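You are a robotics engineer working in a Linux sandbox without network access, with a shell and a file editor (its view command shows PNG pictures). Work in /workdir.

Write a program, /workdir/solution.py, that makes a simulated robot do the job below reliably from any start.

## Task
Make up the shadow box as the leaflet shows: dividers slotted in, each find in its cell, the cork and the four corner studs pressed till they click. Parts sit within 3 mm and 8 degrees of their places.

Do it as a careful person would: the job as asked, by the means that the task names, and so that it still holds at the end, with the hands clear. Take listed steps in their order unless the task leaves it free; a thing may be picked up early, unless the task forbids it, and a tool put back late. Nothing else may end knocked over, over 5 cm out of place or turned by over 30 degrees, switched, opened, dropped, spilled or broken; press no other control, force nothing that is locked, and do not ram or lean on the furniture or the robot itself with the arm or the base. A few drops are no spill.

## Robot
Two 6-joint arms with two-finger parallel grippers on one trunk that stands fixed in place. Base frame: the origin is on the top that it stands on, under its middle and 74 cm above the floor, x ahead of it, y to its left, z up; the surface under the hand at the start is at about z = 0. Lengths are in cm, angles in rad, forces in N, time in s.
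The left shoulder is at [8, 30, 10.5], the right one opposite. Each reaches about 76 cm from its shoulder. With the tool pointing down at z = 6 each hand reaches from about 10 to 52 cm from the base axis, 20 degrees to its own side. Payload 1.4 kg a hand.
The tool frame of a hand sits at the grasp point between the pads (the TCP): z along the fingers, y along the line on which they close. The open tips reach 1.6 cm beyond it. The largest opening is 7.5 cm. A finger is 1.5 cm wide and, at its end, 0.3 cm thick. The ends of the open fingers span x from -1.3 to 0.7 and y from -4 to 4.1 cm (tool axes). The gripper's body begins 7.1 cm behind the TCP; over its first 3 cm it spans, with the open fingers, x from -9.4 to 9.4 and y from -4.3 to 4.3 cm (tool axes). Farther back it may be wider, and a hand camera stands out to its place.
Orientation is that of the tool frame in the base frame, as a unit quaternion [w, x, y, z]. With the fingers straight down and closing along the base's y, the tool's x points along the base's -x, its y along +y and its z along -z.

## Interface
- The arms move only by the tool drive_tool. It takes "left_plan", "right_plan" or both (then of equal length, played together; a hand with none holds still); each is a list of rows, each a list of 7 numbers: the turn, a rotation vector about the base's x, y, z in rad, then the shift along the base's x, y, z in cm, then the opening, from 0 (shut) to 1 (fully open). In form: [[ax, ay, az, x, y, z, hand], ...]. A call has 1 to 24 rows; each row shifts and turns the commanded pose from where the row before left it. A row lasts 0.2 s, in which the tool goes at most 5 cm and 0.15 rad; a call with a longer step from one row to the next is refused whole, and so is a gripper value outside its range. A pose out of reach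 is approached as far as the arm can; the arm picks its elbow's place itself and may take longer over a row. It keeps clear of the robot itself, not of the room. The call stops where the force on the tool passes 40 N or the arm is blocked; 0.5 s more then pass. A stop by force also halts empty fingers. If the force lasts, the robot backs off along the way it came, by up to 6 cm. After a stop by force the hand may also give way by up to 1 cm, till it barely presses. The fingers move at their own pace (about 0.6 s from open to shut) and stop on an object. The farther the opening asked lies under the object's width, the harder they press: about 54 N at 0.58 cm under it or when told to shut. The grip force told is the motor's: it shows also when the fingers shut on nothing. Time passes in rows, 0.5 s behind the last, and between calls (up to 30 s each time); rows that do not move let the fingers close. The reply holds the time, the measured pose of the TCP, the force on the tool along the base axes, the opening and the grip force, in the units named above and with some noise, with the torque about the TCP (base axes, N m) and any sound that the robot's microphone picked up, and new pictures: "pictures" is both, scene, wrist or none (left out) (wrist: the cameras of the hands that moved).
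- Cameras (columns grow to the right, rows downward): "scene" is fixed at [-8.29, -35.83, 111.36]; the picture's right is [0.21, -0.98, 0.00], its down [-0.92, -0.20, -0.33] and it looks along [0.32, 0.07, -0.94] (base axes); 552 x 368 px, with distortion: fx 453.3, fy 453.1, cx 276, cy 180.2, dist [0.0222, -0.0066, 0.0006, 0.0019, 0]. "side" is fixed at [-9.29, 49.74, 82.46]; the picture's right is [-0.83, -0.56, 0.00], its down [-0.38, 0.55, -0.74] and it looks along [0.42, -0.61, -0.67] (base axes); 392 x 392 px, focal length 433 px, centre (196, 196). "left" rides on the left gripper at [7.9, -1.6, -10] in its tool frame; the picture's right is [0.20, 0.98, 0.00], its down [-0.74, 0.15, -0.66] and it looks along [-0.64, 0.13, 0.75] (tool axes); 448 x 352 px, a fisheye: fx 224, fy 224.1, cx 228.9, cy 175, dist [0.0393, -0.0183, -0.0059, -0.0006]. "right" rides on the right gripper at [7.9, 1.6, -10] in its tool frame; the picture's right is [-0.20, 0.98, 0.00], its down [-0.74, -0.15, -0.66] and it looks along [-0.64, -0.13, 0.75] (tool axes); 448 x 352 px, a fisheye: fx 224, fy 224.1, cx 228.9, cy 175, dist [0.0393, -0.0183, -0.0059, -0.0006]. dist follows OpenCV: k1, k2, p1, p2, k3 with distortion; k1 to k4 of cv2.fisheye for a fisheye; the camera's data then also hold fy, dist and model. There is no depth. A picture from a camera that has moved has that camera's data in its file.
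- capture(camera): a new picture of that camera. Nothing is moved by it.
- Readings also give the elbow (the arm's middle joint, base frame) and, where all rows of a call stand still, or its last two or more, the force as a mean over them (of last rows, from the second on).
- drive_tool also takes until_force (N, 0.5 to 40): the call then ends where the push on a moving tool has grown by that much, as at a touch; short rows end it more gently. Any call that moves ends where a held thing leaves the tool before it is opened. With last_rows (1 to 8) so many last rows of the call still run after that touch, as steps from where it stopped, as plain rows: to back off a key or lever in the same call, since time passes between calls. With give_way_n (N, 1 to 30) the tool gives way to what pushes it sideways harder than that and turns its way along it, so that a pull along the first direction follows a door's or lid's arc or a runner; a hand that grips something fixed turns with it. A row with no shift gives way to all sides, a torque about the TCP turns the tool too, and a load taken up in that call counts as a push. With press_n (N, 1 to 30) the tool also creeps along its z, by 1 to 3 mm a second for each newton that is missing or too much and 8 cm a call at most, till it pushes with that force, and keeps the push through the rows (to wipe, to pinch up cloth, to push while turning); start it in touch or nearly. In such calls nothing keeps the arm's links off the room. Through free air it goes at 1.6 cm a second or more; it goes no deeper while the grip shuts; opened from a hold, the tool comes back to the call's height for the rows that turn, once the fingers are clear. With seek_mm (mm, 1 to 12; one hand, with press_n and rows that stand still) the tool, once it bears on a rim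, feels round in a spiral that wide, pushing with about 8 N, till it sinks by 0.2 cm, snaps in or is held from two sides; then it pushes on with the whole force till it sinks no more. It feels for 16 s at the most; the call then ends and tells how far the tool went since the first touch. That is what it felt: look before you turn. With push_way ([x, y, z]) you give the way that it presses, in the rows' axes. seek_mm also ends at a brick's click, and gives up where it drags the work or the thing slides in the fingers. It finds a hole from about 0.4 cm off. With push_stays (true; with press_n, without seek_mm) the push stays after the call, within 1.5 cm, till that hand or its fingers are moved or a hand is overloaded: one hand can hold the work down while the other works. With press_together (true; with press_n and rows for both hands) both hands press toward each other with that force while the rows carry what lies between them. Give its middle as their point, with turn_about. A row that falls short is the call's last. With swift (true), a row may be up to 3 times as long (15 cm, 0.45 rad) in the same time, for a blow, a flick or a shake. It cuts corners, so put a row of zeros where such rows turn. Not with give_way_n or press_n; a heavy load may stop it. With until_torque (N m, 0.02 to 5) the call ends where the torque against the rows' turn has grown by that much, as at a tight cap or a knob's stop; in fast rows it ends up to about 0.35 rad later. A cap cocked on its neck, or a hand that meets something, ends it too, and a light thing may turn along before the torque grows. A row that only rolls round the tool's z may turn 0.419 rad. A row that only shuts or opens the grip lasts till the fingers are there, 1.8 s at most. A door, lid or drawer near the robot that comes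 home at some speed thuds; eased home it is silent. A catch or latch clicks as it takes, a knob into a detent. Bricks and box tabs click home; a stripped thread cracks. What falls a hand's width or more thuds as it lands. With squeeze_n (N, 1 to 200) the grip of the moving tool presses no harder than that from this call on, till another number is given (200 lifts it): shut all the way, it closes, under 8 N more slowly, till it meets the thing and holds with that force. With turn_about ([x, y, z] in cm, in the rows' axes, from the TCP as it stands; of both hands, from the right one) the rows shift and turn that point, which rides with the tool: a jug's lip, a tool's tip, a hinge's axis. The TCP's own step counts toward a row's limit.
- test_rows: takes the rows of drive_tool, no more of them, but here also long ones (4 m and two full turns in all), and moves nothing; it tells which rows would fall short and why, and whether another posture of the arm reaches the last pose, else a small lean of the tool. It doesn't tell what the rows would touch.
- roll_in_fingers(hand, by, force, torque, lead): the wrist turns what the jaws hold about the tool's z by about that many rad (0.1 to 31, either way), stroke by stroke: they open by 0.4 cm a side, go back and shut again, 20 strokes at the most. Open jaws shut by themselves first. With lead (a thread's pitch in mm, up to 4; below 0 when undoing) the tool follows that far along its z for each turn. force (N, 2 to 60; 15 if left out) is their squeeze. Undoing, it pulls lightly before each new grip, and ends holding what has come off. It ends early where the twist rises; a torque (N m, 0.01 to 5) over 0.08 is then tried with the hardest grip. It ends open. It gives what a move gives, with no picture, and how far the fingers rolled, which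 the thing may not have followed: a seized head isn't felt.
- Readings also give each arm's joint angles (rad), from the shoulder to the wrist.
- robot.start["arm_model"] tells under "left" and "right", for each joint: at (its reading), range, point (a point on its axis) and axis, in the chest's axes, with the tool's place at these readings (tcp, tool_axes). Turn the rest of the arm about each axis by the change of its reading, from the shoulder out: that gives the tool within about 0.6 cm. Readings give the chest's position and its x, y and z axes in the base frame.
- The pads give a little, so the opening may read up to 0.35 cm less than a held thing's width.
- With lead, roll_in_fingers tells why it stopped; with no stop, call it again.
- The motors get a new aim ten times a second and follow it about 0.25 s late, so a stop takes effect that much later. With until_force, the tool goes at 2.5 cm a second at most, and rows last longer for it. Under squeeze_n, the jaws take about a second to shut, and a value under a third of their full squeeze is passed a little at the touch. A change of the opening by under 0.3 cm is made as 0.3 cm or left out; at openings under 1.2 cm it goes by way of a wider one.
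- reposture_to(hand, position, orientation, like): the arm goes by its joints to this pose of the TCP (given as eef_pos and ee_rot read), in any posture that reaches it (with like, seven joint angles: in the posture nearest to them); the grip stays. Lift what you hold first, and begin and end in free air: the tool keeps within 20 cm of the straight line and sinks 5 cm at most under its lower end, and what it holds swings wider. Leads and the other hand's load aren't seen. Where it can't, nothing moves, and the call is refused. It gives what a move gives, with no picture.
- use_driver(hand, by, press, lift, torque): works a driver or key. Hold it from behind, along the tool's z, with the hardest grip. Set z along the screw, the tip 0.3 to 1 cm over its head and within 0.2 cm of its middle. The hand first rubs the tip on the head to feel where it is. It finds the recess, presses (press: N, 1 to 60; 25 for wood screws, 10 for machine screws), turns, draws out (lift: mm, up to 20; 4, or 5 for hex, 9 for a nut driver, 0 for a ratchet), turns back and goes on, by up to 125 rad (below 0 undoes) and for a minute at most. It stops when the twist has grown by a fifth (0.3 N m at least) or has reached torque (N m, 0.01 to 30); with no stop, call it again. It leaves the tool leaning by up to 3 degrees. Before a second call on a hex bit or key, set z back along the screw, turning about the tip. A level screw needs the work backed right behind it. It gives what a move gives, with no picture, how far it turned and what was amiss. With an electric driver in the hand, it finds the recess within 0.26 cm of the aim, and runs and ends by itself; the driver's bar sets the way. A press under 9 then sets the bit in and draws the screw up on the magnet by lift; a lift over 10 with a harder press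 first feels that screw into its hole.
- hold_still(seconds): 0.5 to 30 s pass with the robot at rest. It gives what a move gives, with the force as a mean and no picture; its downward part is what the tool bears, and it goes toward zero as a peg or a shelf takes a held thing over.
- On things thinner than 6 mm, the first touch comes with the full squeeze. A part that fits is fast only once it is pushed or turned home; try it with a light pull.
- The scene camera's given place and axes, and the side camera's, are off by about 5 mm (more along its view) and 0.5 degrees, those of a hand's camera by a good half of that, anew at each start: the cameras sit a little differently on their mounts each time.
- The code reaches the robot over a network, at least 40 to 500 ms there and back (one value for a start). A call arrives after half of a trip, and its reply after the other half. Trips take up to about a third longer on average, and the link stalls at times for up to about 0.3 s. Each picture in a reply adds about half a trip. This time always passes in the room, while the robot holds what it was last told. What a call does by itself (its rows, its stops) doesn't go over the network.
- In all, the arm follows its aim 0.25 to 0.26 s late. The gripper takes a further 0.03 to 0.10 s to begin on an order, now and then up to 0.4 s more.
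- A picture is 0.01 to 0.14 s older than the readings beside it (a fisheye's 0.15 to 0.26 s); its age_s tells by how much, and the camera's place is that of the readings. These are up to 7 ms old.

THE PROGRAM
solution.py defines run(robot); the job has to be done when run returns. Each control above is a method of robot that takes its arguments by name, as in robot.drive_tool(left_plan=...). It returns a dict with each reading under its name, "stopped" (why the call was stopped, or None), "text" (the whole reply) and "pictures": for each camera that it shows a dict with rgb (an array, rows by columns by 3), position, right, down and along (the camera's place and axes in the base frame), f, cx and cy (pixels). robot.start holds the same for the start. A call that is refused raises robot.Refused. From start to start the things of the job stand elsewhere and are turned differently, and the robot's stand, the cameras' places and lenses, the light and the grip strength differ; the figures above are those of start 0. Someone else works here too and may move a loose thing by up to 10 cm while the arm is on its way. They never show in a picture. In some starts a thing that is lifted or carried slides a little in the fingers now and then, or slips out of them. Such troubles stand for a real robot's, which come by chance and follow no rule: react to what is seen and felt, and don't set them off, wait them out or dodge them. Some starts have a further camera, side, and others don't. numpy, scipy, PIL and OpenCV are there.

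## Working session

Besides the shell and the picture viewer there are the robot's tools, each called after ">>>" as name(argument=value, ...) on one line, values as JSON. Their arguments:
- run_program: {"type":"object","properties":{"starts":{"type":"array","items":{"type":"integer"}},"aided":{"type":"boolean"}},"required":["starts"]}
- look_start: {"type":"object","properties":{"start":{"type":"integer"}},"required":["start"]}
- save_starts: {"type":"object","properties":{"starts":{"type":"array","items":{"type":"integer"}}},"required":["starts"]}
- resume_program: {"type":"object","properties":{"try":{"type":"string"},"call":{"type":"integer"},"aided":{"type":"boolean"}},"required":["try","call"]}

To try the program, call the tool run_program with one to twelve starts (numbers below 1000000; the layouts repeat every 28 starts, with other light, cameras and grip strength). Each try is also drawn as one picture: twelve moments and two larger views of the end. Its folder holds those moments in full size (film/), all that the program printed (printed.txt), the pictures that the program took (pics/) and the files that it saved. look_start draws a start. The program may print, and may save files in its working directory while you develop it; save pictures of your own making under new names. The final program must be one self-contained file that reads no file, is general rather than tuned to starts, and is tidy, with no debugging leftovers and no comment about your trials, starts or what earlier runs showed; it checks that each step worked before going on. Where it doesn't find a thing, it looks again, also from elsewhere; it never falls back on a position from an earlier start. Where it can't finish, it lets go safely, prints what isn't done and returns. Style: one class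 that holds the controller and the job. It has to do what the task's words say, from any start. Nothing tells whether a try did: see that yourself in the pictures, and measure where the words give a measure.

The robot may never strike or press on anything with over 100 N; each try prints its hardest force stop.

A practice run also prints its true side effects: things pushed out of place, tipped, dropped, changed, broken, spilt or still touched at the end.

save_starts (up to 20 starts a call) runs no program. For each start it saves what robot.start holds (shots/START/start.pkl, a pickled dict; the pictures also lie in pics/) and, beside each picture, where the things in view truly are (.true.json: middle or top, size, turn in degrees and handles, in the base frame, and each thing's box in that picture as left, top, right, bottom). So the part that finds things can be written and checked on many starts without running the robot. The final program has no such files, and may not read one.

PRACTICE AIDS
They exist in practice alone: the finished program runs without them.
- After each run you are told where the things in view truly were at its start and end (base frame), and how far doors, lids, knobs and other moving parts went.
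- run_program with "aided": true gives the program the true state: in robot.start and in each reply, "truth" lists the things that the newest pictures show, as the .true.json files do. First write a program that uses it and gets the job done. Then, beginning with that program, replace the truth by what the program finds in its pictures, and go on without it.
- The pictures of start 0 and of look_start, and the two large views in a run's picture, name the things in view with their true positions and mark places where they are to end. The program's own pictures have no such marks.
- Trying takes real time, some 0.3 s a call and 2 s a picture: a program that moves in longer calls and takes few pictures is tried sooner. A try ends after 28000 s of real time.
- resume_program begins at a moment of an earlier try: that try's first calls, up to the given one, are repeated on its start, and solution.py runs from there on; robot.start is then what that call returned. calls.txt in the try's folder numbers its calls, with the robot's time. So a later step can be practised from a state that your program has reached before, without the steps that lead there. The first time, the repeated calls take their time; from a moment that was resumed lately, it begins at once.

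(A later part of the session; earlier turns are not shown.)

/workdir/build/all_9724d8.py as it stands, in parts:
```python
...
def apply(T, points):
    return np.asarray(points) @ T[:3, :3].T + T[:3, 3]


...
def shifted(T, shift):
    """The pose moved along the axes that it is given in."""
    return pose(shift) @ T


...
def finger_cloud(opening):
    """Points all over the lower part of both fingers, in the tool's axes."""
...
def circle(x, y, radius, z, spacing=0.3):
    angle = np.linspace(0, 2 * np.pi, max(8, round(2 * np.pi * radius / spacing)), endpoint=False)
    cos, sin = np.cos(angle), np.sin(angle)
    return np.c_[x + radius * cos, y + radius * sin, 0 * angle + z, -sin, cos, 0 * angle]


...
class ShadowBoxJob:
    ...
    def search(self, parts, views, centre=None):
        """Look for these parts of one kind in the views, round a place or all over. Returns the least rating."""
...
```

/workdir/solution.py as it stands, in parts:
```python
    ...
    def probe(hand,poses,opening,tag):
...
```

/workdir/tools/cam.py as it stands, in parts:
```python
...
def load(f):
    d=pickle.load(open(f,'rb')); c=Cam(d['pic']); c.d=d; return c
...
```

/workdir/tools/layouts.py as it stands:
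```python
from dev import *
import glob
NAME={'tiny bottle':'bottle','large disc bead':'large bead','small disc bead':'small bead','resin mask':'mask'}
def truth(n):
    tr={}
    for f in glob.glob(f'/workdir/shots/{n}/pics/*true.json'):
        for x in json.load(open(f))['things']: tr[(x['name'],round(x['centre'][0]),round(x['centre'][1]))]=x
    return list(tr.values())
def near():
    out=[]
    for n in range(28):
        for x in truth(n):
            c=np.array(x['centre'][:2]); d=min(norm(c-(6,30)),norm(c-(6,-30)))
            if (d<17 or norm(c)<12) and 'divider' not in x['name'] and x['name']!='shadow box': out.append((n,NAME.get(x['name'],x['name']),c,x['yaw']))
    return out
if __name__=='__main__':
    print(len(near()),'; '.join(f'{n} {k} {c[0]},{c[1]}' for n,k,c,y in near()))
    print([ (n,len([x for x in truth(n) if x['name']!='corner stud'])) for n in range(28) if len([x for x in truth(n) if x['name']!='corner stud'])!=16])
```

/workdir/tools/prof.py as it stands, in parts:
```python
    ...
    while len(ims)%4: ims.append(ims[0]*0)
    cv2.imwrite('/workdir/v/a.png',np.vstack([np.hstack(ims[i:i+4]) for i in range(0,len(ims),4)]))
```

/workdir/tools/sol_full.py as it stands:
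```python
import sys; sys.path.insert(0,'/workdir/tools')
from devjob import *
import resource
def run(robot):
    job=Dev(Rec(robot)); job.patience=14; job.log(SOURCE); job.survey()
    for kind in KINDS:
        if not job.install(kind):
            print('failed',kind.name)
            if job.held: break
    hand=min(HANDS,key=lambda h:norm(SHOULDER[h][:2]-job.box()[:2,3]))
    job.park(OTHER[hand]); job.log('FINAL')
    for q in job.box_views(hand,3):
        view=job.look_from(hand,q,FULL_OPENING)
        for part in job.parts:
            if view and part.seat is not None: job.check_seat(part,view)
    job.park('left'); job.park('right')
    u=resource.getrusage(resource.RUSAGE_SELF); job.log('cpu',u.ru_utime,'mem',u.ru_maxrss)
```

>>> run_program(starts=[0,1,2,3,4,5,6,7,8,9,10,11])

```text
start 0: the program ran to its end; ended at 132 s after 1145 calls; force stops 0; side effects: none; picture: runs/020_start0/film.png
truly, at the start (base frame, cm): shadow box middle [27.9, -19.5, 2.1], turned -88.0 degrees; red spool middle [29.3, -36.9, 1.4], turned -178.0 degrees; teal spool middle [18.2, -36.5, 1.4], turned -89.0 degrees; tiny bottle middle [38.9, -15.5, 1.6], turned -158.0 degrees; large cog middle [48.0, -55.4, 0.4], turned -138.0 degrees; small cog middle [17.4, -43.7, 0.4], turned -81.0 degrees; large disc bead middle [31.9, -42.1, 0.4], turned 51.0 degrees; small disc bead middle [12.6, -66.0, 0.4], turned -165.0 degrees; domino middle [46.0, -65.8, 0.5], turned 180.0 degrees; resin mask middle [35.3, -63.5, 0.5], turned 118.0 degrees; thimble middle [23.2, -42.4, 1.1], turned -77.0 degrees; long divider middle [23.1, 8.6, 1.8], turned -89.0 degrees; short divider middle [26.0, 8.3, 1.8], turned -90.0 degrees; short divider middle [30.5, 8.3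, 1.8], turned -90.0 degrees; short divider middle [35.0, 8.3, 1.8], turned -90.0 degrees; cork middle [50.2, -39.0, 0.7], turned 82.0 degrees
truly, at the end (base frame, cm): shadow box middle [27.9, -19.5, 2.1], turned -88.0 degrees; red spool middle [29.3, -36.9, 1.4], turned -178.0 degrees; teal spool middle [18.2, -36.5, 1.4], turned -89.0 degrees; tiny bottle middle [38.9, -15.5, 1.6], turned -158.0 degrees; large cog middle [48.0, -55.4, 0.4], turned -138.0 degrees; small cog middle [17.4, -43.7, 0.4], turned -81.0 degrees; large disc bead middle [31.9, -42.1, 0.4], turned 51.0 degrees; small disc bead middle [12.6, -66.0, 0.4], turned -165.0 degrees; domino middle [46.0, -65.8, 0.5], turned 180.0 degrees; resin mask middle [35.3, -63.5, 0.5], turned 118.0 degrees; thimble middle [23.2, -42.4, 1.1], turned -77.0 degrees; long divider middle [23.1, 8.6, 1.8], turned -89.0 degrees; short divider middle [26.0, 8.3, 1.8], turned -90.0 degrees; short divider middle [30.5, 8.3, 1.8], turned -90.0 degrees; short divider middle [35.0, 8.3, 1.8], turned -90.0 degrees; cork middle [50.2, -39.0, 0.7], turned 82.0 degrees
1145

start 1: the program ran to its end; ended at 108 s after 1171 calls; force stops 0; side effects: none; picture: runs/020_start1/film.png
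truly, at the start (base frame, cm): shadow box middle [27.8, -9.9, 2.1], turned -92.0 degrees; red spool middle [32.1, -44.3, 1.4], turned 150.0 degrees; teal spool middle [20.8, -27.9, 1.4], turned 121.0 degrees; tiny bottle middle [41.1, 4.2, 1.6], turned -145.0 degrees; large cog middle [31.4, -39.3, 0.4], turned -89.0 degrees; small cog middle [28.6, -50.9, 0.4], turned -105.0 degrees; large disc bead middle [11.4, -44.5, 0.4], turned 68.0 degrees; small disc bead middle [22.2, -35.6, 0.4], turned -174.0 degrees; domino middle [39.5, -9.2, 0.5], turned 63.0 degrees; resin mask middle [41.8, -17.1, 0.5], turned 170.0 degrees; thimble middle [15.9, -6.2, 1.1], turned 158.0 degrees; long divider middle [21.5, 18.3, 1.8], turned -90.0 degrees; short divider middle [26.0, 18.3, 1.8], turned -90.0 degrees; short divider middle [30.5, 18.3, 1.8], turned -90.0 degrees; short divider middle [35.0, 18.3, 1.8], turned -90.0 degrees; cork middle [16.5, -29.9, 0.7], turned -82.0 degrees
truly, at the end (base frame, cm): shadow box middle [27.8, -9.9, 2.1], turned -92.0 degrees; red spool middle [32.1, -44.3, 1.4], turned 150.0 degrees; teal spool middle [20.8, -27.9, 1.4], turned 121.0 degrees; tiny bottle middle [41.1, 4.2, 1.6], turned -145.0 degrees; large cog middle [31.4, -39.3, 0.4], turned -89.0 degrees; small cog middle [28.6, -50.9, 0.4], turned -105.0 degrees; large disc bead middle [11.4, -44.5, 0.4], turned 68.0 degrees; small disc bead middle [22.2, -35.6, 0.4], turned -174.0 degrees; domino middle [39.5, -9.2, 0.5], turned 63.0 degrees; resin mask middle [41.8, -17.1, 0.5], turned 170.0 degrees; thimble middle [15.9, -6.2, 1.1], turned 158.0 degrees; long divider middle [21.5, 18.3, 1.8], turned -90.0 degrees; short divider middle [26.0, 18.3, 1.8], turned -90.0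 degrees; short divider middle [30.5, 18.3, 1.8], turned -90.0 degrees; short divider middle [35.0, 18.3, 1.8], turned -90.0 degrees; cork middle [16.5, -29.9, 0.7], turned -82.0 degrees
1171

start 2: the program ran to its end; ended at 135 s after 1071 calls; force stops 0; side effects: none; picture: runs/020_start2/film.png
truly, at the start (base frame, cm): shadow box middle [28.7, 10.5, 2.1], turned -92.0 degrees; red spool middle [26.5, -32.5, 1.4], turned -137.0 degrees; teal spool middle [50.0, -23.4, 1.4], turned -62.0 degrees; tiny bottle middle [39.7, 2.9, 1.6], turned 103.0 degrees; large cog middle [37.4, -7.5, 0.4], turned 106.0 degrees; small cog middle [40.4, 16.3, 0.4], turned -178.0 degrees; large disc bead middle [31.4, -26.9, 0.4], turned -2.0 degrees; small disc bead middle [30.2, -12.0, 0.4], turned 65.0 degrees; domino middle [5.0, -8.3, 0.5], turned 33.0 degrees; resin mask middle [12.8, -19.1, 0.5], turned -108.0 degrees; thimble middle [15.3, -1.9, 1.1], turned -98.0 degrees; long divider middle [21.5, 38.3, 1.8], turned -90.0 degrees; short divider middle [26.0, 38.3, 1.8], turned -90.0 degrees; short divider middle [30.5, 38.3, 1.8], turned -90.0 degrees; short divider middle [35.0, 38.3, 1.8], turned -90.0 degrees; cork middle [36.4, -23.9, 0.7], turned -25.0 degrees
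truly, at the end (base frame, cm): shadow box middle [28.7, 10.5, 2.1], turned -92.0 degrees; red spool middle [26.5, -32.5, 1.4], turned -137.0 degrees; teal spool middle [50.0, -23.4, 1.4], turned -62.0 degrees; tiny bottle middle [39.7, 2.9, 1.6], turned 103.0 degrees; large cog middle [37.4, -7.5, 0.4], turned 106.0 degrees; small cog middle [40.4, 16.3, 0.4], turned -178.0 degrees; large disc bead middle [31.4, -26.9, 0.4], turned -2.0 degrees; small disc bead middle [30.2, -12.0, 0.4], turned 65.0 degrees; domino middle [5.0, -8.3, 0.5], turned 33.0 degrees; resin mask middle [12.8, -19.1, 0.5], turned -108.0 degrees; thimble middle [15.3, -1.9, 1.1], turned -98.0 degrees; long divider middle [21.5, 38.3, 1.8], turned -90.0 degrees; short divider middle [26.0, 38.3, 1.8], turned -90.0 degrees; short divider middle [30.5, 38.3, 1.8], turned -90.0 degrees; short divider middle [35.0, 38.3, 1.8], turned -90.0 degrees; cork middle [36.4, -23.9, 0.7], turned -25.0 degrees
1071

start 3: the program ran to its end; ended at 152 s after 918 calls; force stops 0; side effects: none; picture: runs/020_start3/film.png
truly, at the start (base frame, cm): shadow box middle [27.6, 14.9, 2.1], turned -90.0 degrees; red spool middle [15.5, -5.3, 1.4], turned 179.0 degrees; teal spool middle [36.4, -21.3, 1.4], turned -14.0 degrees; tiny bottle middle [16.0, 9.9, 1.6], turned 37.0 degrees; large cog middle [27.7, -16.5, 0.4], turned -53.0 degrees; small cog middle [8.7, 4.5, 0.4], turned 60.0 degrees; large disc bead middle [31.5, -3.1, 0.4], turned -15.0 degrees; small disc bead middle [14.3, -13.4, 0.4], turned 54.0 degrees; domino middle [5.7, -7.2, 0.5], turned -176.0 degrees; resin mask middle [37.3, -9.8, 0.5], turned 54.0 degrees; thimble middle [50.2, -6.9, 1.1], turned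 161.0 degrees; long divider middle [22.9, 43.4, 1.8], turned -86.0 degrees; short divider middle [26.0, 43.3, 1.8], turned -90.0 degrees; short divider middle [30.5, 43.3, 1.8], turned -90.0 degrees; short divider middle [35.0, 43.3, 1.8], turned -90.0 degrees; cork middle [19.3, -22.1, 0.7], turned 24.0 degrees
truly, at the end (base frame, cm): shadow box middle [27.6, 14.9, 2.1], turned -90.0 degrees; red spool middle [15.5, -5.3, 1.4], turned 179.0 degrees; teal spool middle [36.4, -21.3, 1.4], turned -14.0 degrees; tiny bottle middle [16.0, 9.9, 1.6], turned 37.0 degrees; large cog middle [27.7, -16.5, 0.4], turned -53.0 degrees; small cog middle [8.7, 4.5, 0.4], turned 60.0 degrees; large disc bead middle [31.5, -3.1, 0.4], turned -15.0 degrees; small disc bead middle [14.3, -13.4, 0.4], turned 54.0 degrees; domino middle [5.7, -7.2, 0.5], turned -176.0 degrees; resin mask middle [37.3, -9.8, 0.5], turned 54.0 degrees; thimble middle [50.2, -6.9, 1.1], turned 161.0 degrees; long divider middle [22.9, 43.4, 1.8], turned -86.0 degrees; short divider middle [26.0, 43.3, 1.8], turned -90.0 degrees; short divider middle [30.5, 43.3, 1.8], turned -90.0 degrees; short divider middle [35.0, 43.3, 1.8], turned -90.0 degrees; cork middle [19.3, -22.1, 0.7], turned 24.0 degrees
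918

start 4: the program ran to its end; ended at 228 s after 864 calls; force stops 0; side effects: none; picture: runs/020_start4/film.png
truly, at the start (base frame, cm): shadow box middle [21.3, -3.1, 2.1], turned 168.0 degrees; red spool middle [29.1, -34.9, 1.4], turned 165.0 degrees; teal spool middle [34.4, -38.1, 1.4], turned 19.0 degrees; tiny bottle middle [39.1, -40.8, 1.6], turned 62.0 degrees; large cog middle [33.8, -22.4, 0.4], turned 108.0 degrees; small cog middle [0.0, -36.8, 0.4], turned 82.0 degrees; large disc bead middle [26.1, -28.0, 0.4], turned 65.0 degrees; small disc bead middle [31.1, -44.5, 0.4], turned 128.0 degrees; domino middle [1.5, -14.5, 0.5], turned 55.0 degrees; resin mask middle [11.8, -21.2, 0.5], turned 14.0 degrees; thimble middle [23.8, -43.2, 1.1], turned 135.0 degrees; long divider middle [16.5, 23.3, 1.8], turned -90.0 degrees; short divider middle [21.0, 23.3, 1.8], turned -90.0 degrees; short divider middle [25.5, 23.3, 1.8], turned -90.0 degrees; short divider middle [30.0, 23.3, 1.8], turned -90.0 degrees; cork middle [22.7, -48.5, 0.7], turned 8.0 degrees
truly, at the end (base frame, cm): shadow box middle [21.3, -3.1, 2.1], turned 168.0 degrees; red spool middle [29.1, -34.9, 1.4], turned 165.0 degrees; teal spool middle [34.4, -38.1, 1.4], turned 19.0 degrees; tiny bottle middle [39.1, -40.8, 1.6], turned 62.0 degrees; large cog middle [33.8, -22.4, 0.4], turned 108.0 degrees; small cog middle [0.0, -36.8, 0.4], turned 82.0 degrees; large disc bead middle [26.1, -28.0, 0.4], turned 65.0 degrees; small disc bead middle [31.1, -44.5, 0.4], turned 128.0 degrees; domino middle [1.5, -14.5, 0.5], turned 55.0 degrees; resin mask middle [11.8, -21.2, 0.5], turned 14.0 degrees; thimble middle [23.8, -43.2, 1.1], turned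 135.0 degrees; long divider middle [16.5, 23.3, 1.8], turned -90.0 degrees; short divider middle [21.0, 23.3, 1.8], turned -90.0 degrees; short divider middle [25.5, 23.3, 1.8], turned -90.0 degrees; short divider middle [30.0, 23.3, 1.8], turned -90.0 degrees; cork middle [22.7, -48.5, 0.7], turned 8.0 degrees
864

start 5: the program ran to its end; ended at 221 s after 991 calls; force stops 0; side effects: none; picture: runs/020_start5/film.png
truly, at the start (base frame, cm): shadow box middle [27.2, 6.8, 2.1], turned -178.0 degrees; red spool middle [28.2, -12.7, 1.4], turned 13.0 degrees; teal spool middle [13.3, -42.0, 1.4], turned 62.0 degrees; tiny bottle middle [53.0, -41.5, 1.6], turned -32.0 degrees; large cog middle [28.4, -33.9, 0.4], turned 122.0 degrees; small cog middle [29.7, -6.8, 0.4], turned -56.0 degrees; large disc bead middle [39.9, -18.0, 0.4], turned 34.0 degrees; small disc bead middle [19.4, -4.9, 0.4], turned -59.0 degrees; domino middle [38.7, -28.3, 0.5], turned -64.0 degrees; resin mask middle [5.9, -9.5, 0.5], turned 22.0 degrees; thimble middle [15.4, -31.4, 1.1], turned 170.0 degrees; long divider middle [21.5, 28.3, 1.8], turned -90.0 degrees; short divider middle [26.0, 28.3, 1.8], turned -90.0 degrees; short divider middle [30.5, 28.3, 1.8], turned -90.0 degrees; short divider middle [35.0, 28.3, 1.8], turned -90.0 degrees; cork middle [34.1, -11.3, 0.7], turned 51.0 degrees
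truly, at the end (base frame, cm): shadow box middle [27.2, 6.8, 2.1], turned -178.0 degrees; red spool middle [28.2, -12.7, 1.4], turned 13.0 degrees; teal spool middle [13.3, -42.0, 1.4], turned 62.0 degrees; tiny bottle middle [53.0, -41.5, 1.6], turned -32.0 degrees; large cog middle [28.4, -33.9, 0.4], turned 122.0 degrees; small cog middle [29.7, -6.8, 0.4], turned -56.0 degrees; large disc bead middle [39.9, -18.0, 0.4], turned 34.0 degrees; small disc bead middle [19.4, -4.9, 0.4], turned -59.0 degrees; domino middle [38.7, -28.3, 0.5], turned -64.0 degrees; resin mask middle [5.9, -9.5, 0.5], turned 22.0 degrees; thimble middle [15.4, -31.4, 1.1], turned 170.0 degrees; long divider middle [21.5, 28.3, 1.8], turned -90.0 degrees; short divider middle [26.0, 28.3, 1.8], turned -90.0 degrees; short divider middle [30.5, 28.3, 1.8], turned -90.0 degrees; short divider middle [35.0, 28.3, 1.8], turned -90.0 degrees; cork middle [34.1, -11.3, 0.7], turned 51.0 degrees
991

start 6: the program ran to its end; ended at 281 s after 937 calls; force stops 0; side effects: none; picture: runs/020_start6/film.png
truly, at the start (base frame, cm): shadow box middle [26.7, 13.8, 2.1], turned -87.0 degrees; red spool middle [41.5, -5.6, 1.4], turned 55.0 degrees; teal spool middle [38.5, 5.6, 1.4], turned 151.0 degrees; tiny bottle middle [25.4, -19.7, 1.6], turned 15.0 degrees; large cog middle [33.6, -17.0, 0.4], turned 167.0 degrees; small cog middle [27.3, -25.1, 0.4], turned -169.0 degrees; large disc bead middle [6.9, 5.6, 0.4], turned 78.0 degrees; small disc bead middle [12.3, -20.3, 0.4], turned 12.0 degrees; domino middle [23.8, -9.9, 0.5], turned 157.0 degrees; resin mask middle [35.0, -8.9, 0.5], turned -34.0 degrees; thimble middle [15.8, 6.6, 1.1], turned -57.0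 degrees; long divider middle [21.5, 43.3, 1.8], turned -90.0 degrees; short divider middle [26.0, 43.3, 1.8], turned -90.0 degrees; short divider middle [30.5, 43.3, 1.8], turned -90.0 degrees; short divider middle [35.0, 43.3, 1.8], turned -90.0 degrees; cork middle [41.7, 21.8, 0.7], turned 79.0 degrees
truly, at the end (base frame, cm): shadow box middle [26.7, 13.8, 2.1], turned -87.0 degrees; red spool middle [41.5, -5.6, 1.4], turned 55.0 degrees; teal spool middle [38.5, 5.6, 1.4], turned 151.0 degrees; tiny bottle middle [25.4, -19.7, 1.6], turned 15.0 degrees; large cog middle [33.6, -17.0, 0.4], turned 167.0 degrees; small cog middle [27.3, -25.1, 0.4], turned -169.0 degrees; large disc bead middle [6.9, 5.6, 0.4], turned 78.0 degrees; small disc bead middle [12.3, -20.3, 0.4], turned 12.0 degrees; domino middle [23.8, -9.9, 0.5], turned 157.0 degrees; resin mask middle [35.0, -8.9, 0.5], turned -34.0 degrees; thimble middle [15.8, 6.6, 1.1], turned -57.0 degrees; long divider middle [21.5, 43.3, 1.8], turned -90.0 degrees; short divider middle [26.0, 43.3, 1.8], turned -90.0 degrees; short divider middle [30.5, 43.3, 1.8], turned -90.0 degrees; short divider middle [35.0, 43.3, 1.8], turned -90.0 degrees; cork middle [41.7, 21.8, 0.7], turned 79.0 degrees
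937

start 7: the program ran to its end; ended at 265 s after 819 calls; force stops 0; side effects: none; picture: runs/020_start7/film.png
truly, at the start (base frame, cm): shadow box middle [28.0, -20.0, 2.1], turned -90.0 degrees; red spool middle [6.7, -45.7, 1.4], turned -161.0 degrees; teal spool middle [38.9, -43.8, 1.4], turned -140.0 degrees; tiny bottle middle [44.1, -20.3, 1.6], turned 162.0 degrees; large cog middle [17.5, -62.3, 0.4], turned 90.0 degrees; small cog middle [34.8, -37.5, 0.4], turned -108.0 degrees; large disc bead middle [35.0, -65.8, 0.4], turned -121.0 degrees; small disc bead middle [22.7, -44.8, 0.4], turned -12.0 degrees; domino middle [17.0, -21.3, 0.5], turned -159.0 degrees; resin mask middle [33.6, -55.2, 0.5], turned 0.0 degrees; thimble middle [20.1, -37.2, 1.1], turned 103.0 degrees; long divider middle [21.5, 8.3, 1.8], turned -90.0 degrees; short divider middle [26.0, 8.3, 1.8], turned -90.0 degrees; short divider middle [30.5, 8.3, 1.8], turned -90.0 degrees; short divider middle [35.0, 8.3, 1.8], turned -90.0 degrees; cork middle [42.1, -65.7, 0.7], turned 109.0 degrees
truly, at the end (base frame, cm): shadow box middle [28.0, -20.0, 2.1], turned -90.0 degrees; red spool middle [6.7, -45.7, 1.4], turned -161.0 degrees; teal spool middle [38.9, -43.8, 1.4], turned -140.0 degrees; tiny bottle middle [44.1, -20.3, 1.6], turned 162.0 degrees; large cog middle [17.5, -62.3, 0.4], turned 90.0 degrees; small cog middle [34.8, -37.5, 0.4], turned -108.0 degrees; large disc bead middle [35.0, -65.8, 0.4], turned -121.0 degrees; small disc bead middle [22.7, -44.8, 0.4], turned -12.0 degrees; domino middle [17.0, -21.3, 0.5], turned -159.0 degrees; resin mask middle [33.6, -55.2, 0.5], turned 0.0 degrees; thimble middle [20.1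, -37.2, 1.1], turned 103.0 degrees; long divider middle [21.5, 8.3, 1.8], turned -90.0 degrees; short divider middle [26.0, 8.3, 1.8], turned -90.0 degrees; short divider middle [30.5, 8.3, 1.8], turned -90.0 degrees; short divider middle [35.0, 8.3, 1.8], turned -90.0 degrees; cork middle [42.1, -65.7, 0.7], turned 109.0 degrees
819

start 8: the program ran to its end; ended at 68 s after 987 calls; force stops 0; side effects: none; picture: runs/020_start8/film.png
truly, at the start (base frame, cm): shadow box middle [28.0, -10.0, 2.1], turned -90.0 degrees; red spool middle [42.1, -48.3, 1.4], turned 97.0 degrees; teal spool middle [39.2, -10.8, 1.4], turned 77.0 degrees; tiny bottle middle [13.0, -22.7, 1.6], turned 124.0 degrees; large cog middle [26.7, -27.4, 0.4], turned -25.0 degrees; small cog middle [17.7, -58.5, 0.4], turned 118.0 degrees; large disc bead middle [20.2, -28.9, 0.4], turned -174.0 degrees; small disc bead middle [25.2, -44.4, 0.4], turned 15.0 degrees; domino middle [14.3, -7.0, 0.5], turned 23.0 degrees; resin mask middle [35.5, -28.0, 0.5], turned -41.0 degrees; thimble middle [38.6, 2.4, 1.1], turned -109.0 degrees; long divider middle [21.5, 18.3, 1.8], turned -90.0 degrees; short divider middle [26.0, 18.3, 1.8], turned -90.0 degrees; short divider middle [30.5, 18.3, 1.8], turned -90.0 degrees; short divider middle [35.0, 18.3, 1.8], turned -90.0 degrees; cork middle [31.5, -36.4, 0.7], turned -133.0 degrees
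truly, at the end (base frame, cm): shadow box middle [28.0, -10.0, 2.1], turned -90.0 degrees; red spool middle [42.1, -48.3, 1.4], turned 97.0 degrees; teal spool middle [39.2, -10.8, 1.4], turned 77.0 degrees; tiny bottle middle [13.0, -22.7, 1.6], turned 124.0 degrees; large cog middle [26.7, -27.4, 0.4], turned -25.0 degrees; small cog middle [17.7, -58.5, 0.4], turned 118.0 degrees; large disc bead middle [20.2, -28.9, 0.4], turned -174.0 degrees; small disc bead middle [25.2, -44.4, 0.4], turned 15.0 degrees; domino middle [14.3, -7.0, 0.5], turned 23.0 degrees; resin mask middle [35.5, -28.0, 0.5], turned -41.0 degrees; thimble middle [38.6, 2.4, 1.1], turned -109.0 degrees; long divider middle [21.5, 18.3, 1.8], turned -90.0 degrees; short divider middle [26.0, 18.3, 1.8], turned -90.0 degrees; short divider middle [30.5, 18.3, 1.8], turned -90.0 degrees; short divider middle [35.0, 18.3, 1.8], turned -90.0 degrees; cork middle [31.5, -36.4, 0.7], turned -133.0 degrees
987

start 9: the program ran to its end; ended at 129 s after 1101 calls; force stops 0; side effects: none; picture: runs/020_start9/film.png
truly, at the start (base frame, cm): shadow box middle [20.9, 9.0, 2.1], turned -17.0 degrees; red spool middle [21.8, -31.1, 1.4], turned 143.0 degrees; teal spool middle [39.1, -9.8, 1.4], turned -49.0 degrees; tiny bottle middle [41.1, 4.7, 1.6], turned -20.0 degrees; large cog middle [11.8, -14.8, 0.4], turned -74.0 degrees; small cog middle [35.0, -15.8, 0.4], turned -75.0 degrees; large disc bead middle [29.7, -16.7, 0.4], turned 20.0 degrees; small disc bead middle [43.8, -16.1, 0.4], turned 45.0 degrees; domino middle [42.7, -32.0, 0.5], turned -132.0 degrees; resin mask middle [30.1, -9.6, 0.5], turned 177.0 degrees; thimble middle [21.4, -4.6, 1.1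], turned 6.0 degrees; long divider middle [23.3, 38.5, 1.8], turned -93.0 degrees; short divider middle [26.0, 38.3, 1.8], turned -90.0 degrees; short divider middle [30.5, 38.3, 1.8], turned -90.0 degrees; short divider middle [35.0, 38.3, 1.8], turned -90.0 degrees; cork middle [30.5, -29.0, 0.7], turned -151.0 degrees
truly, at the end (base frame, cm): shadow box middle [20.9, 9.0, 2.1], turned -17.0 degrees; red spool middle [21.8, -31.1, 1.4], turned 143.0 degrees; teal spool middle [39.1, -9.8, 1.4], turned -49.0 degrees; tiny bottle middle [41.1, 4.7, 1.6], turned -20.0 degrees; large cog middle [11.8, -14.8, 0.4], turned -74.0 degrees; small cog middle [35.0, -15.8, 0.4], turned -75.0 degrees; large disc bead middle [29.7, -16.7, 0.4], turned 20.0 degrees; small disc bead middle [43.8, -16.1, 0.4], turned 45.0 degrees; domino middle [42.7, -32.0, 0.5], turned -132.0 degrees; resin mask middle [30.1, -9.6, 0.5], turned 177.0 degrees; thimble middle [21.4, -4.6, 1.1], turned 6.0 degrees; long divider middle [23.3, 38.5, 1.8], turned -93.0 degrees; short divider middle [26.0, 38.3, 1.8], turned -90.0 degrees; short divider middle [30.5, 38.3, 1.8], turned -90.0 degrees; short divider middle [35.0, 38.3, 1.8], turned -90.0 degrees; cork middle [30.5, -29.0, 0.7], turned -151.0 degrees
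1101

start 10: the program ran to its end; ended at 271 s after 852 calls; force stops 0; side effects: none; picture: runs/020_start10/film.png
truly, at the start (base frame, cm): shadow box middle [27.8, -1.0, 2.1], turned -88.0 degrees; red spool middle [25.5, -18.8, 1.4], turned 42.0 degrees; tiny bottle middle [23.4, -24.5, 1.6], turned 38.0 degrees; large cog middle [12.5, -15.6, 0.4], turned -145.0 degrees; small cog middle [27.7, -35.0, 0.4], turned -80.0 degrees; large disc bead middle [39.3, -31.0, 0.4], turned -16.0 degrees; small disc bead middle [44.3, -24.7, 0.4], turned -90.0 degrees; domino middle [35.4, -42.6, 0.5], turned 144.0 degrees; resin mask middle [16.1, -27.8, 0.5], turned -1.0 degrees; thimble middle [31.5, -23.6, 1.1], turned 122.0 degrees; long divider middle [21.5, 28.3, 1.8], turned -90.0 degrees; short divider middle [26.0, 28.3, 1.8], turned -90.0 degrees; short divider middle [30.5, 28.3, 1.8], turned -90.0 degrees; short divider middle [35.0, 28.3, 1.8], turned -90.0 degrees; cork middle [48.1, -27.6, 0.7], turned 90.0 degrees; corner stud middle [41.8, -8.8, 0.5], turned 117.0 degrees
truly, at the end (base frame, cm): shadow box middle [27.8, -1.0, 2.1], turned -88.0 degrees; red spool middle [25.5, -18.8, 1.4], turned 42.0 degrees; tiny bottle middle [23.4, -24.5, 1.6], turned 38.0 degrees; large cog middle [12.5, -15.6, 0.4], turned -145.0 degrees; small cog middle [27.7, -35.0, 0.4], turned -80.0 degrees; large disc bead middle [39.3, -31.0, 0.4], turned -16.0 degrees; small disc bead middle [44.3, -24.7, 0.4], turned -90.0 degrees; domino middle [35.4, -42.6, 0.5], turned 144.0 degrees; resin mask middle [16.1, -27.8, 0.5], turned -1.0 degrees; thimble middle [31.5, -23.6, 1.1], turned 122.0 degrees; long divider middle [21.5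, 28.3, 1.8], turned -90.0 degrees; short divider middle [26.0, 28.3, 1.8], turned -90.0 degrees; short divider middle [30.5, 28.3, 1.8], turned -90.0 degrees; short divider middle [35.0, 28.3, 1.8], turned -90.0 degrees; cork middle [48.1, -27.6, 0.7], turned 90.0 degrees; corner stud middle [41.8, -8.8, 0.5], turned 117.0 degrees
852

start 11: the program ran to its end; ended at 252 s after 790 calls; force stops 0; side effects: none; picture: runs/020_start11/film.png
truly, at the start (base frame, cm): shadow box middle [27.0, -0.9, 2.1], turned -94.0 degrees; red spool middle [29.3, -45.9, 1.4], turned -128.0 degrees; teal spool middle [16.1, -21.4, 1.4], turned 142.0 degrees; tiny bottle middle [40.6, -30.3, 1.6], turned 152.0 degrees; large cog middle [24.5, -29.1, 0.4], turned -19.0 degrees; small cog middle [13.4, -7.4, 0.4], turned -55.0 degrees; large disc bead middle [45.2, 2.1, 0.4], turned -117.0 degrees; small disc bead middle [18.9, -44.5, 0.4], turned 126.0 degrees; domino middle [5.4, -7.1, 0.5], turned 117.0 degrees; resin mask middle [31.9, -37.1, 0.5], turned -49.0 degrees; thimble middle [16.5, -36.9, 1.1], turned -19.0 degrees; long divider middle [21.5, 28.3, 1.8], turned -90.0 degrees; short divider middle [26.0, 28.3, 1.8], turned -90.0 degrees; short divider middle [30.5, 28.3, 1.8], turned -90.0 degrees; short divider middle [35.0, 28.3, 1.8], turned -90.0 degrees; cork middle [16.8, -28.3, 0.7], turned 85.0 degrees
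truly, at the end (base frame, cm): shadow box middle [27.0, -0.9, 2.1], turned -94.0 degrees; red spool middle [29.3, -45.9, 1.4], turned -128.0 degrees; teal spool middle [16.1, -21.4, 1.4], turned 142.0 degrees; tiny bottle middle [40.6, -30.3, 1.6], turned 152.0 degrees; large cog middle [24.5, -29.1, 0.4], turned -19.0 degrees; small cog middle [13.4, -7.4, 0.4], turned -55.0 degrees; large disc bead middle [45.2, 2.1, 0.4], turned -117.0 degrees; small disc bead middle [18.9, -44.5, 0.4], turned 126.0 degrees; domino middle [5.4, -7.1, 0.5], turned 117.0 degrees; resin mask middle [31.9, -37.1, 0.5], turned -49.0 degrees; thimble middle [16.5, -36.9, 1.1], turned -19.0 degrees; long divider middle [21.5, 28.3, 1.8], turned -90.0 degrees; short divider middle [26.0, 28.3, 1.8], turned -90.0 degrees; short divider middle [30.5, 28.3, 1.8], turned -90.0 degrees; short divider middle [35.0, 28.3, 1.8], turned -90.0 degrees; cork middle [16.8, -28.3, 0.7], turned 85.0 degrees
790
```

```bash
cd /workdir; cp tools/sol_full.py solution.py
cat > tools/probes.py <<'EOF'
from layouts import *
import re,collections
D=[x for f in glob.glob('/workdir/runs/020_start*/probe.pkl') for x in pickle.load(open(f,'rb'))]
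def parse(t):
    m=re.search(r'short: row ([\d, ]+) \(row \d+: (.*?); short by ([\d.]+) cm and ([\d.]+) rad',t)
    return None if not m else ([int(x) for x in m[1].split(',')],m[2],float(m[3]),float(m[4]))
if __name__=='__main__':
    print(len(D),collections.Counter((parse(d[4]) or [0,d[4][:30]])[1] for d in D))
    R=collections.defaultdict(dict)
    for hand,P,o,tag,t in D:
        if tag:
            p=parse(t); key=(hand[0],tag[2],int(tag[3])); r=R[tag[:2]].setdefault(key,{})
            if tag[4]=='in': r['slack']=4 if not p else (4-p[2] if p[0][0]==13 else (-p[2] if p[0][0]==12 else -9))
            else: r['up']=6.2 if not p else 6.2-p[2]
    pos={(n,k):c for n,k,c,y in near()}
    for k in sorted(R):
        ok=sorted([(-r['slack'],abs(key[1]),key,r.get('up')) for key,r in R[k].items() if r['slack']>-1.5])
        best={}
        for s,_,key,up in ok: best.setdefault(key[:2],(key[2],-s,up))
        print(k[0],k[1],pos.get(k),' '.join(f"{h}{l}:{v[1]:.1f}"+('' if v[2] is None or v[2]>6 else f'^{v[2]:.0f}') for (h,l),v in sorted(best.items(),key=lambda kv:abs(kv[0][1]))[:8]))
EOF
cd tools; python probes.py
```

```text
11646 Counter({"the arm would meet the robot's body": 9240, 'every row is in reach': 2024, 'the arm would meet the other arm': 322, 'joint 4 at its end (1 is at the shoulder)': 46, 'joint 6 at its end (1 is at the shoulder)': 13, "the arm can't take that pose from this posture": 1})
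0 teal spool [ 18.2 -36.5] r0:3.4 r-15:4.0 r15:2.4 r-30:4.0 r30:1.3 r-45:4.0 r45:0.3^1 r-60:4.0^5
1 cork [ 16.5 -29.9] r0:1.1 r-15:3.5 r15:-1.2 r-30:4.0 r-45:4.0 r-60:1.7^6 l60:-0.1^0
1 large bead [ 11.4 -44.5] r0:3.4 r-15:3.6 r15:1.9 r-30:4.0 r30:-0.3 r-45:4.0^6 r45:-0.3 r-60:2.4^2
1 teal spool [ 20.8 -27.9] r0:4.0 r-15:4.0 r15:2.7 r-30:4.0 r30:2.5 r-45:4.0 r45:1.4 l45:0.1^2
2 mask [ 12.8 -19.1] r0:4.0 l0:0.9^3 r-15:4.0 l-15:2.3 r15:1.8 r-30:4.0 l-30:3.5 l30:0.7^6
3 cork [ 19.3 -22.1] r0:4.0 r-15:4.0 r15:3.6 l-15:1.2^3 l-30:4.0 l30:4.0^2 r-30:4.0 r30:2.5
3 domino [ 5.7 -7.2] l0:2.0 r0:-0.1 l-15:2.5 r-15:1.7 r15:0.0 l15:-0.7 r-30:4.0 r30:3.0
4 mask [ 11.8 -21.2] r0:1.6 r-15:2.4 l-15:-0.3 r15:-0.8 r-30:3.5 l-30:1.1 r-45:3.2^2 l-45:2.7
4 small cog [  0.  -36.8] r-15:0.5 r-30:-0.5 r-45:0.3^0
5 teal spool [ 13.3 -42. ] r0:2.0 r-15:4.0 r15:0.6 r-30:4.0 r30:1.2^2 r-45:4.0 r45:-0.6 r-60:0.0
5 thimble [ 15.4 -31.4] r0:-0.8 r-15:1.4 r-30:2.3 r-45:2.4 r-60:1.1^5
6 large bead [6.9 5.6] r0:2.7 l0:0.9 r-15:3.4 l-15:2.7 r15:1.5 l15:-0.5 l-30:4.0 l30:2.9
6 small bead [ 12.3 -20.3] r0:2.6 l0:-0.5 r-15:3.5 l-15:0.9 r15:0.7 r-30:4.0 l-30:2.2 l30:-0.6
7 domino [ 17.  -21.3] r0:4.0 r-15:4.0 r15:3.0 l-15:0.0^2 l-30:4.0 r-30:4.0 l30:3.0 r30:0.8
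7 red spool [  6.7 -45.7] r0:2.7 r-15:4.0 r15:1.6 r-30:4.0 r30:0.3 r-45:1.3^6 r45:-1.2 r-60:0.0^5
7 thimble [ 20.1 -37.2] r0:4.0 r-15:4.0 r15:4.0 r-30:4.0 r30:3.4 r-45:4.0 r45:2.9 r-60:4.0
8 bottle [ 13.  -22.7] r0:-0.3 r-15:2.4 r-30:3.6 l-30:-0.1^0 r-45:3.1^6 l-45:1.9^4 l45:0.2^4 r-60:0.7^0
8 large bead [ 20.2 -28.9] r0:4.0 r-15:4.0 r15:2.5 r-30:4.0 r30:1.6 r-45:4.0 r45:1.5^2 l45:-0.1^0
9 red spool [ 21.8 -31.1] r0:4.0 r-15:4.0 r15:4.0 r-30:4.0 r30:3.3 r-45:4.0^5 r45:2.0 r-60:4.0
10 large cog [ 12.5 -15.6] r0:4.0 l0:3.5 l-15:4.0^5 r-15:4.0 r15:3.4 l15:1.3 l-30:4.0 r-30:4.0
10 mask [ 16.1 -27.8] r0:0.0 r-15:2.3 r15:-1.4 r-30:3.4 r-45:4.0 r-60:2.9^6 l60:2.0
11 cork [ 16.8 -28.3] r0:0.4 r-15:3.0 r-30:4.0 r-45:4.0 r-60:2.9^5 l60:2.4
11 domino [ 5.4 -7.1] l0:1.6 r0:-0.6 l-15:2.1 r-15:1.4 r15:-0.2 l15:-0.9 r-30:4.0 r30:2.7
11 teal spool [ 16.1 -21.4] r0:4.0 r-15:4.0 r15:1.6 l-15:-0.9 r-30:4.0 l-30:2.6 l30:1.6^3 r30:0.0^0
11 thimble [ 16.5 -36.9] r0:1.4 r-15:2.4 r15:0.2 r-30:3.1 r30:-0.5 r-45:4.0 r45:-0.8 r-60:2.8
12 thimble [ 14.2 -39.8] r0:0.8 r-15:1.7 r15:0.4^1 r-30:3.0 r30:-0.1^0 r-45:4.0 r-60:3.1^1
13 red spool [ 15.1 -24.3] r0:2.1 r-15:3.4 r15:-0.6 r-30:4.0 l-30:-0.9 r-45:4.0 l45:1.4 l-45:1.2
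14 cork [ 15.4 -41.2] r0:2.7 r-15:3.5 r15:2.1 r-30:4.0 r30:1.5 r-45:4.0 r45:1.2 r-60:4.0
14 mask [  7.8 -16.3] r0:1.4 r-15:4.0 l15:0.7 r15:-0.6 l-15:-1.1 r-30:4.0 l30:1.9 l-30:-0.6
14 small cog [ 16.9 -19.8] r0:4.0 l0:-0.9 r-15:4.0 r15:3.4 l-15:1.5^3 l15:-0.6 l-30:4.0^4 r-30:4.0
14 teal spool [ 11.  -41.1] r0:0.6 r-15:0.2^1 r15:-0.3 r-30:1.6 r-45:2.7^1
15 cork [  3.8 -14.5] 
15 teal spool [8.2 4.2] r0:2.3 l0:0.6 l-15:3.6 r-15:2.8 r15:1.6 l15:0.9^0 l-30:4.0 l30:3.2
16 red spool [ 20.1 -35.6] r0:4.0 r-15:4.0 r15:3.6 r-30:4.0 r30:2.4 r-45:4.0^5 r45:1.6 r-60:4.0
17 cork [ 21.7 -30.5] r0:4.0 r-15:4.0 r15:4.0 r-30:4.0 r30:2.5 r-45:4.0 r45:2.4 r-60:4.0
17 large cog [ 14.5 -42.3] r0:4.0 r-15:4.0 r15:2.4 r-30:4.0 r30:0.9 r-45:4.0 r45:0.4 r-60:4.0
17 thimble [ 13.7 -23.9] r0:0.8 r-15:2.8 r-30:3.2 l-30:-0.9 l30:-1.3 r-45:4.0 l-45:1.0^1 l45:0.2^5
18 domino [  4.4 -44.1] r0:2.3 r-15:4.0 r15:0.2 r-30:4.0 r30:-0.5 r-45:4.0^6 r-60:-1.4
18 large cog [ 12.7 -21.4] r0:0.4 r-15:2.8 r15:-0.6 l-15:-0.8 r-30:4.0 l-30:1.2 l30:-1.0 r-45:4.0
19 red spool [  3.  -17.3] 
20 large cog [  4.6 -17.1] 
20 mask [ 21.1 -33. ] r0:4.0 r-15:4.0 r15:3.3 r-30:4.0 r30:2.4 r-45:4.0 r45:2.4 r-60:4.0
20 red spool None r-30:-0.6 r-45:0.4^1
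21 large bead [  8.  -14.6] r0:3.1 l0:-0.5 r-15:4.0 l15:2.3 r15:1.1 l-15:0.8 l-30:4.0 r-30:4.0
21 red spool [16.3 24.7] l0:2.1 l-15:3.6 l15:-0.9 l-30:4.0 r-30:0.0^0 l30:-0.9 l-45:4.0^6 r-45:2.4
22 cork [ 19.  -28.6] r0:2.9 r-15:4.0 r15:0.9 r-30:4.0 r30:0.1 r-45:4.0 r45:-0.3 l60:4.0
22 large cog [  6.1 -16.3] l15:-0.3 l30:1.4 r-30:0.2^0 l45:0.8 r-45:0.0^0 l60:-0.2^0
22 small cog [ 8.6 -2.3] l0:3.0 r0:1.4 l-15:4.0 r-15:3.3 l15:1.9 r15:0.1 l-30:4.0 r-30:4.0
24 large cog [  5.  -15.7] l15:-0.6 l30:1.0
24 small cog [ 17.  -35.3] r0:1.5 r-15:2.3 r15:0.7 r-30:3.1 r30:-0.3 r-45:4.0 r45:-0.8 r-60:2.6
```

```bash
cd /workdir/tools; cat > gdata.py <<'EOF'
from probes import *
def data():
    B=[];F=[]
    for hand,P,o,tag,t in D:
        p=parse(t)
        if p and 'body' not in p[1]: continue
        n=p[0][0]-1 if p else len(P)
        for T in P[9:n]: F.append((hand,T,o))
        if p and n>=11 and p[3]==0:
            d=P[n][:3,3]-P[n-1][:3,3]; L=norm(d)
            if p[2]<L-0.15: B.append((hand,shifted(P[n],-d/L*p[2]),o,d/L))
    return B,F
if __name__=='__main__':
    B,F=data(); print(len(B),len(F)); pickle.dump((B,F),open('/workdir/runs/guard.pkl','wb'))
    pts=np.vstack([apply(T,finger_cloud(o)) for h,T,o,*_ in B+F[::2]])
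    ims=[]
    for z in (0,1,2,3.5,5,7):
        im=np.zeros((560,260,3),np.uint8); s=pts[abs(pts[:,2]-z)<0.3]
        u=((s[:,0]+6)*10).astype(int); v=((10-s[:,1])*10).astype(int); k=(u>=0)&(u<260)&(v>=0)&(v<560); im[v[k],u[k]]=255
        for x in range(-4,20,5): im[:,(x+6)*10,2]=160
        for y in range(-45,10,5): im[(10-y)*10,:,2]=160
        cv2.circle(im,(120,400),3,(0,255,0),-1); cv2.circle(im,(60,100),3,(0,255,0),-1); cv2.putText(im,f'z={z}',(3,14),0,.5,(0,255,255),1); ims.append(im)
    cv2.imwrite('/workdir/v/a.png',np.hstack(ims))
EOF
python gdata.py; python -c "import torch" 2>&1 | tail -1; python -c "import jax" 2>&1 | tail -1
```

```text
6171 27379
ModuleNotFoundError: No module named 'torch'
ModuleNotFoundError: No module named 'jax'
```

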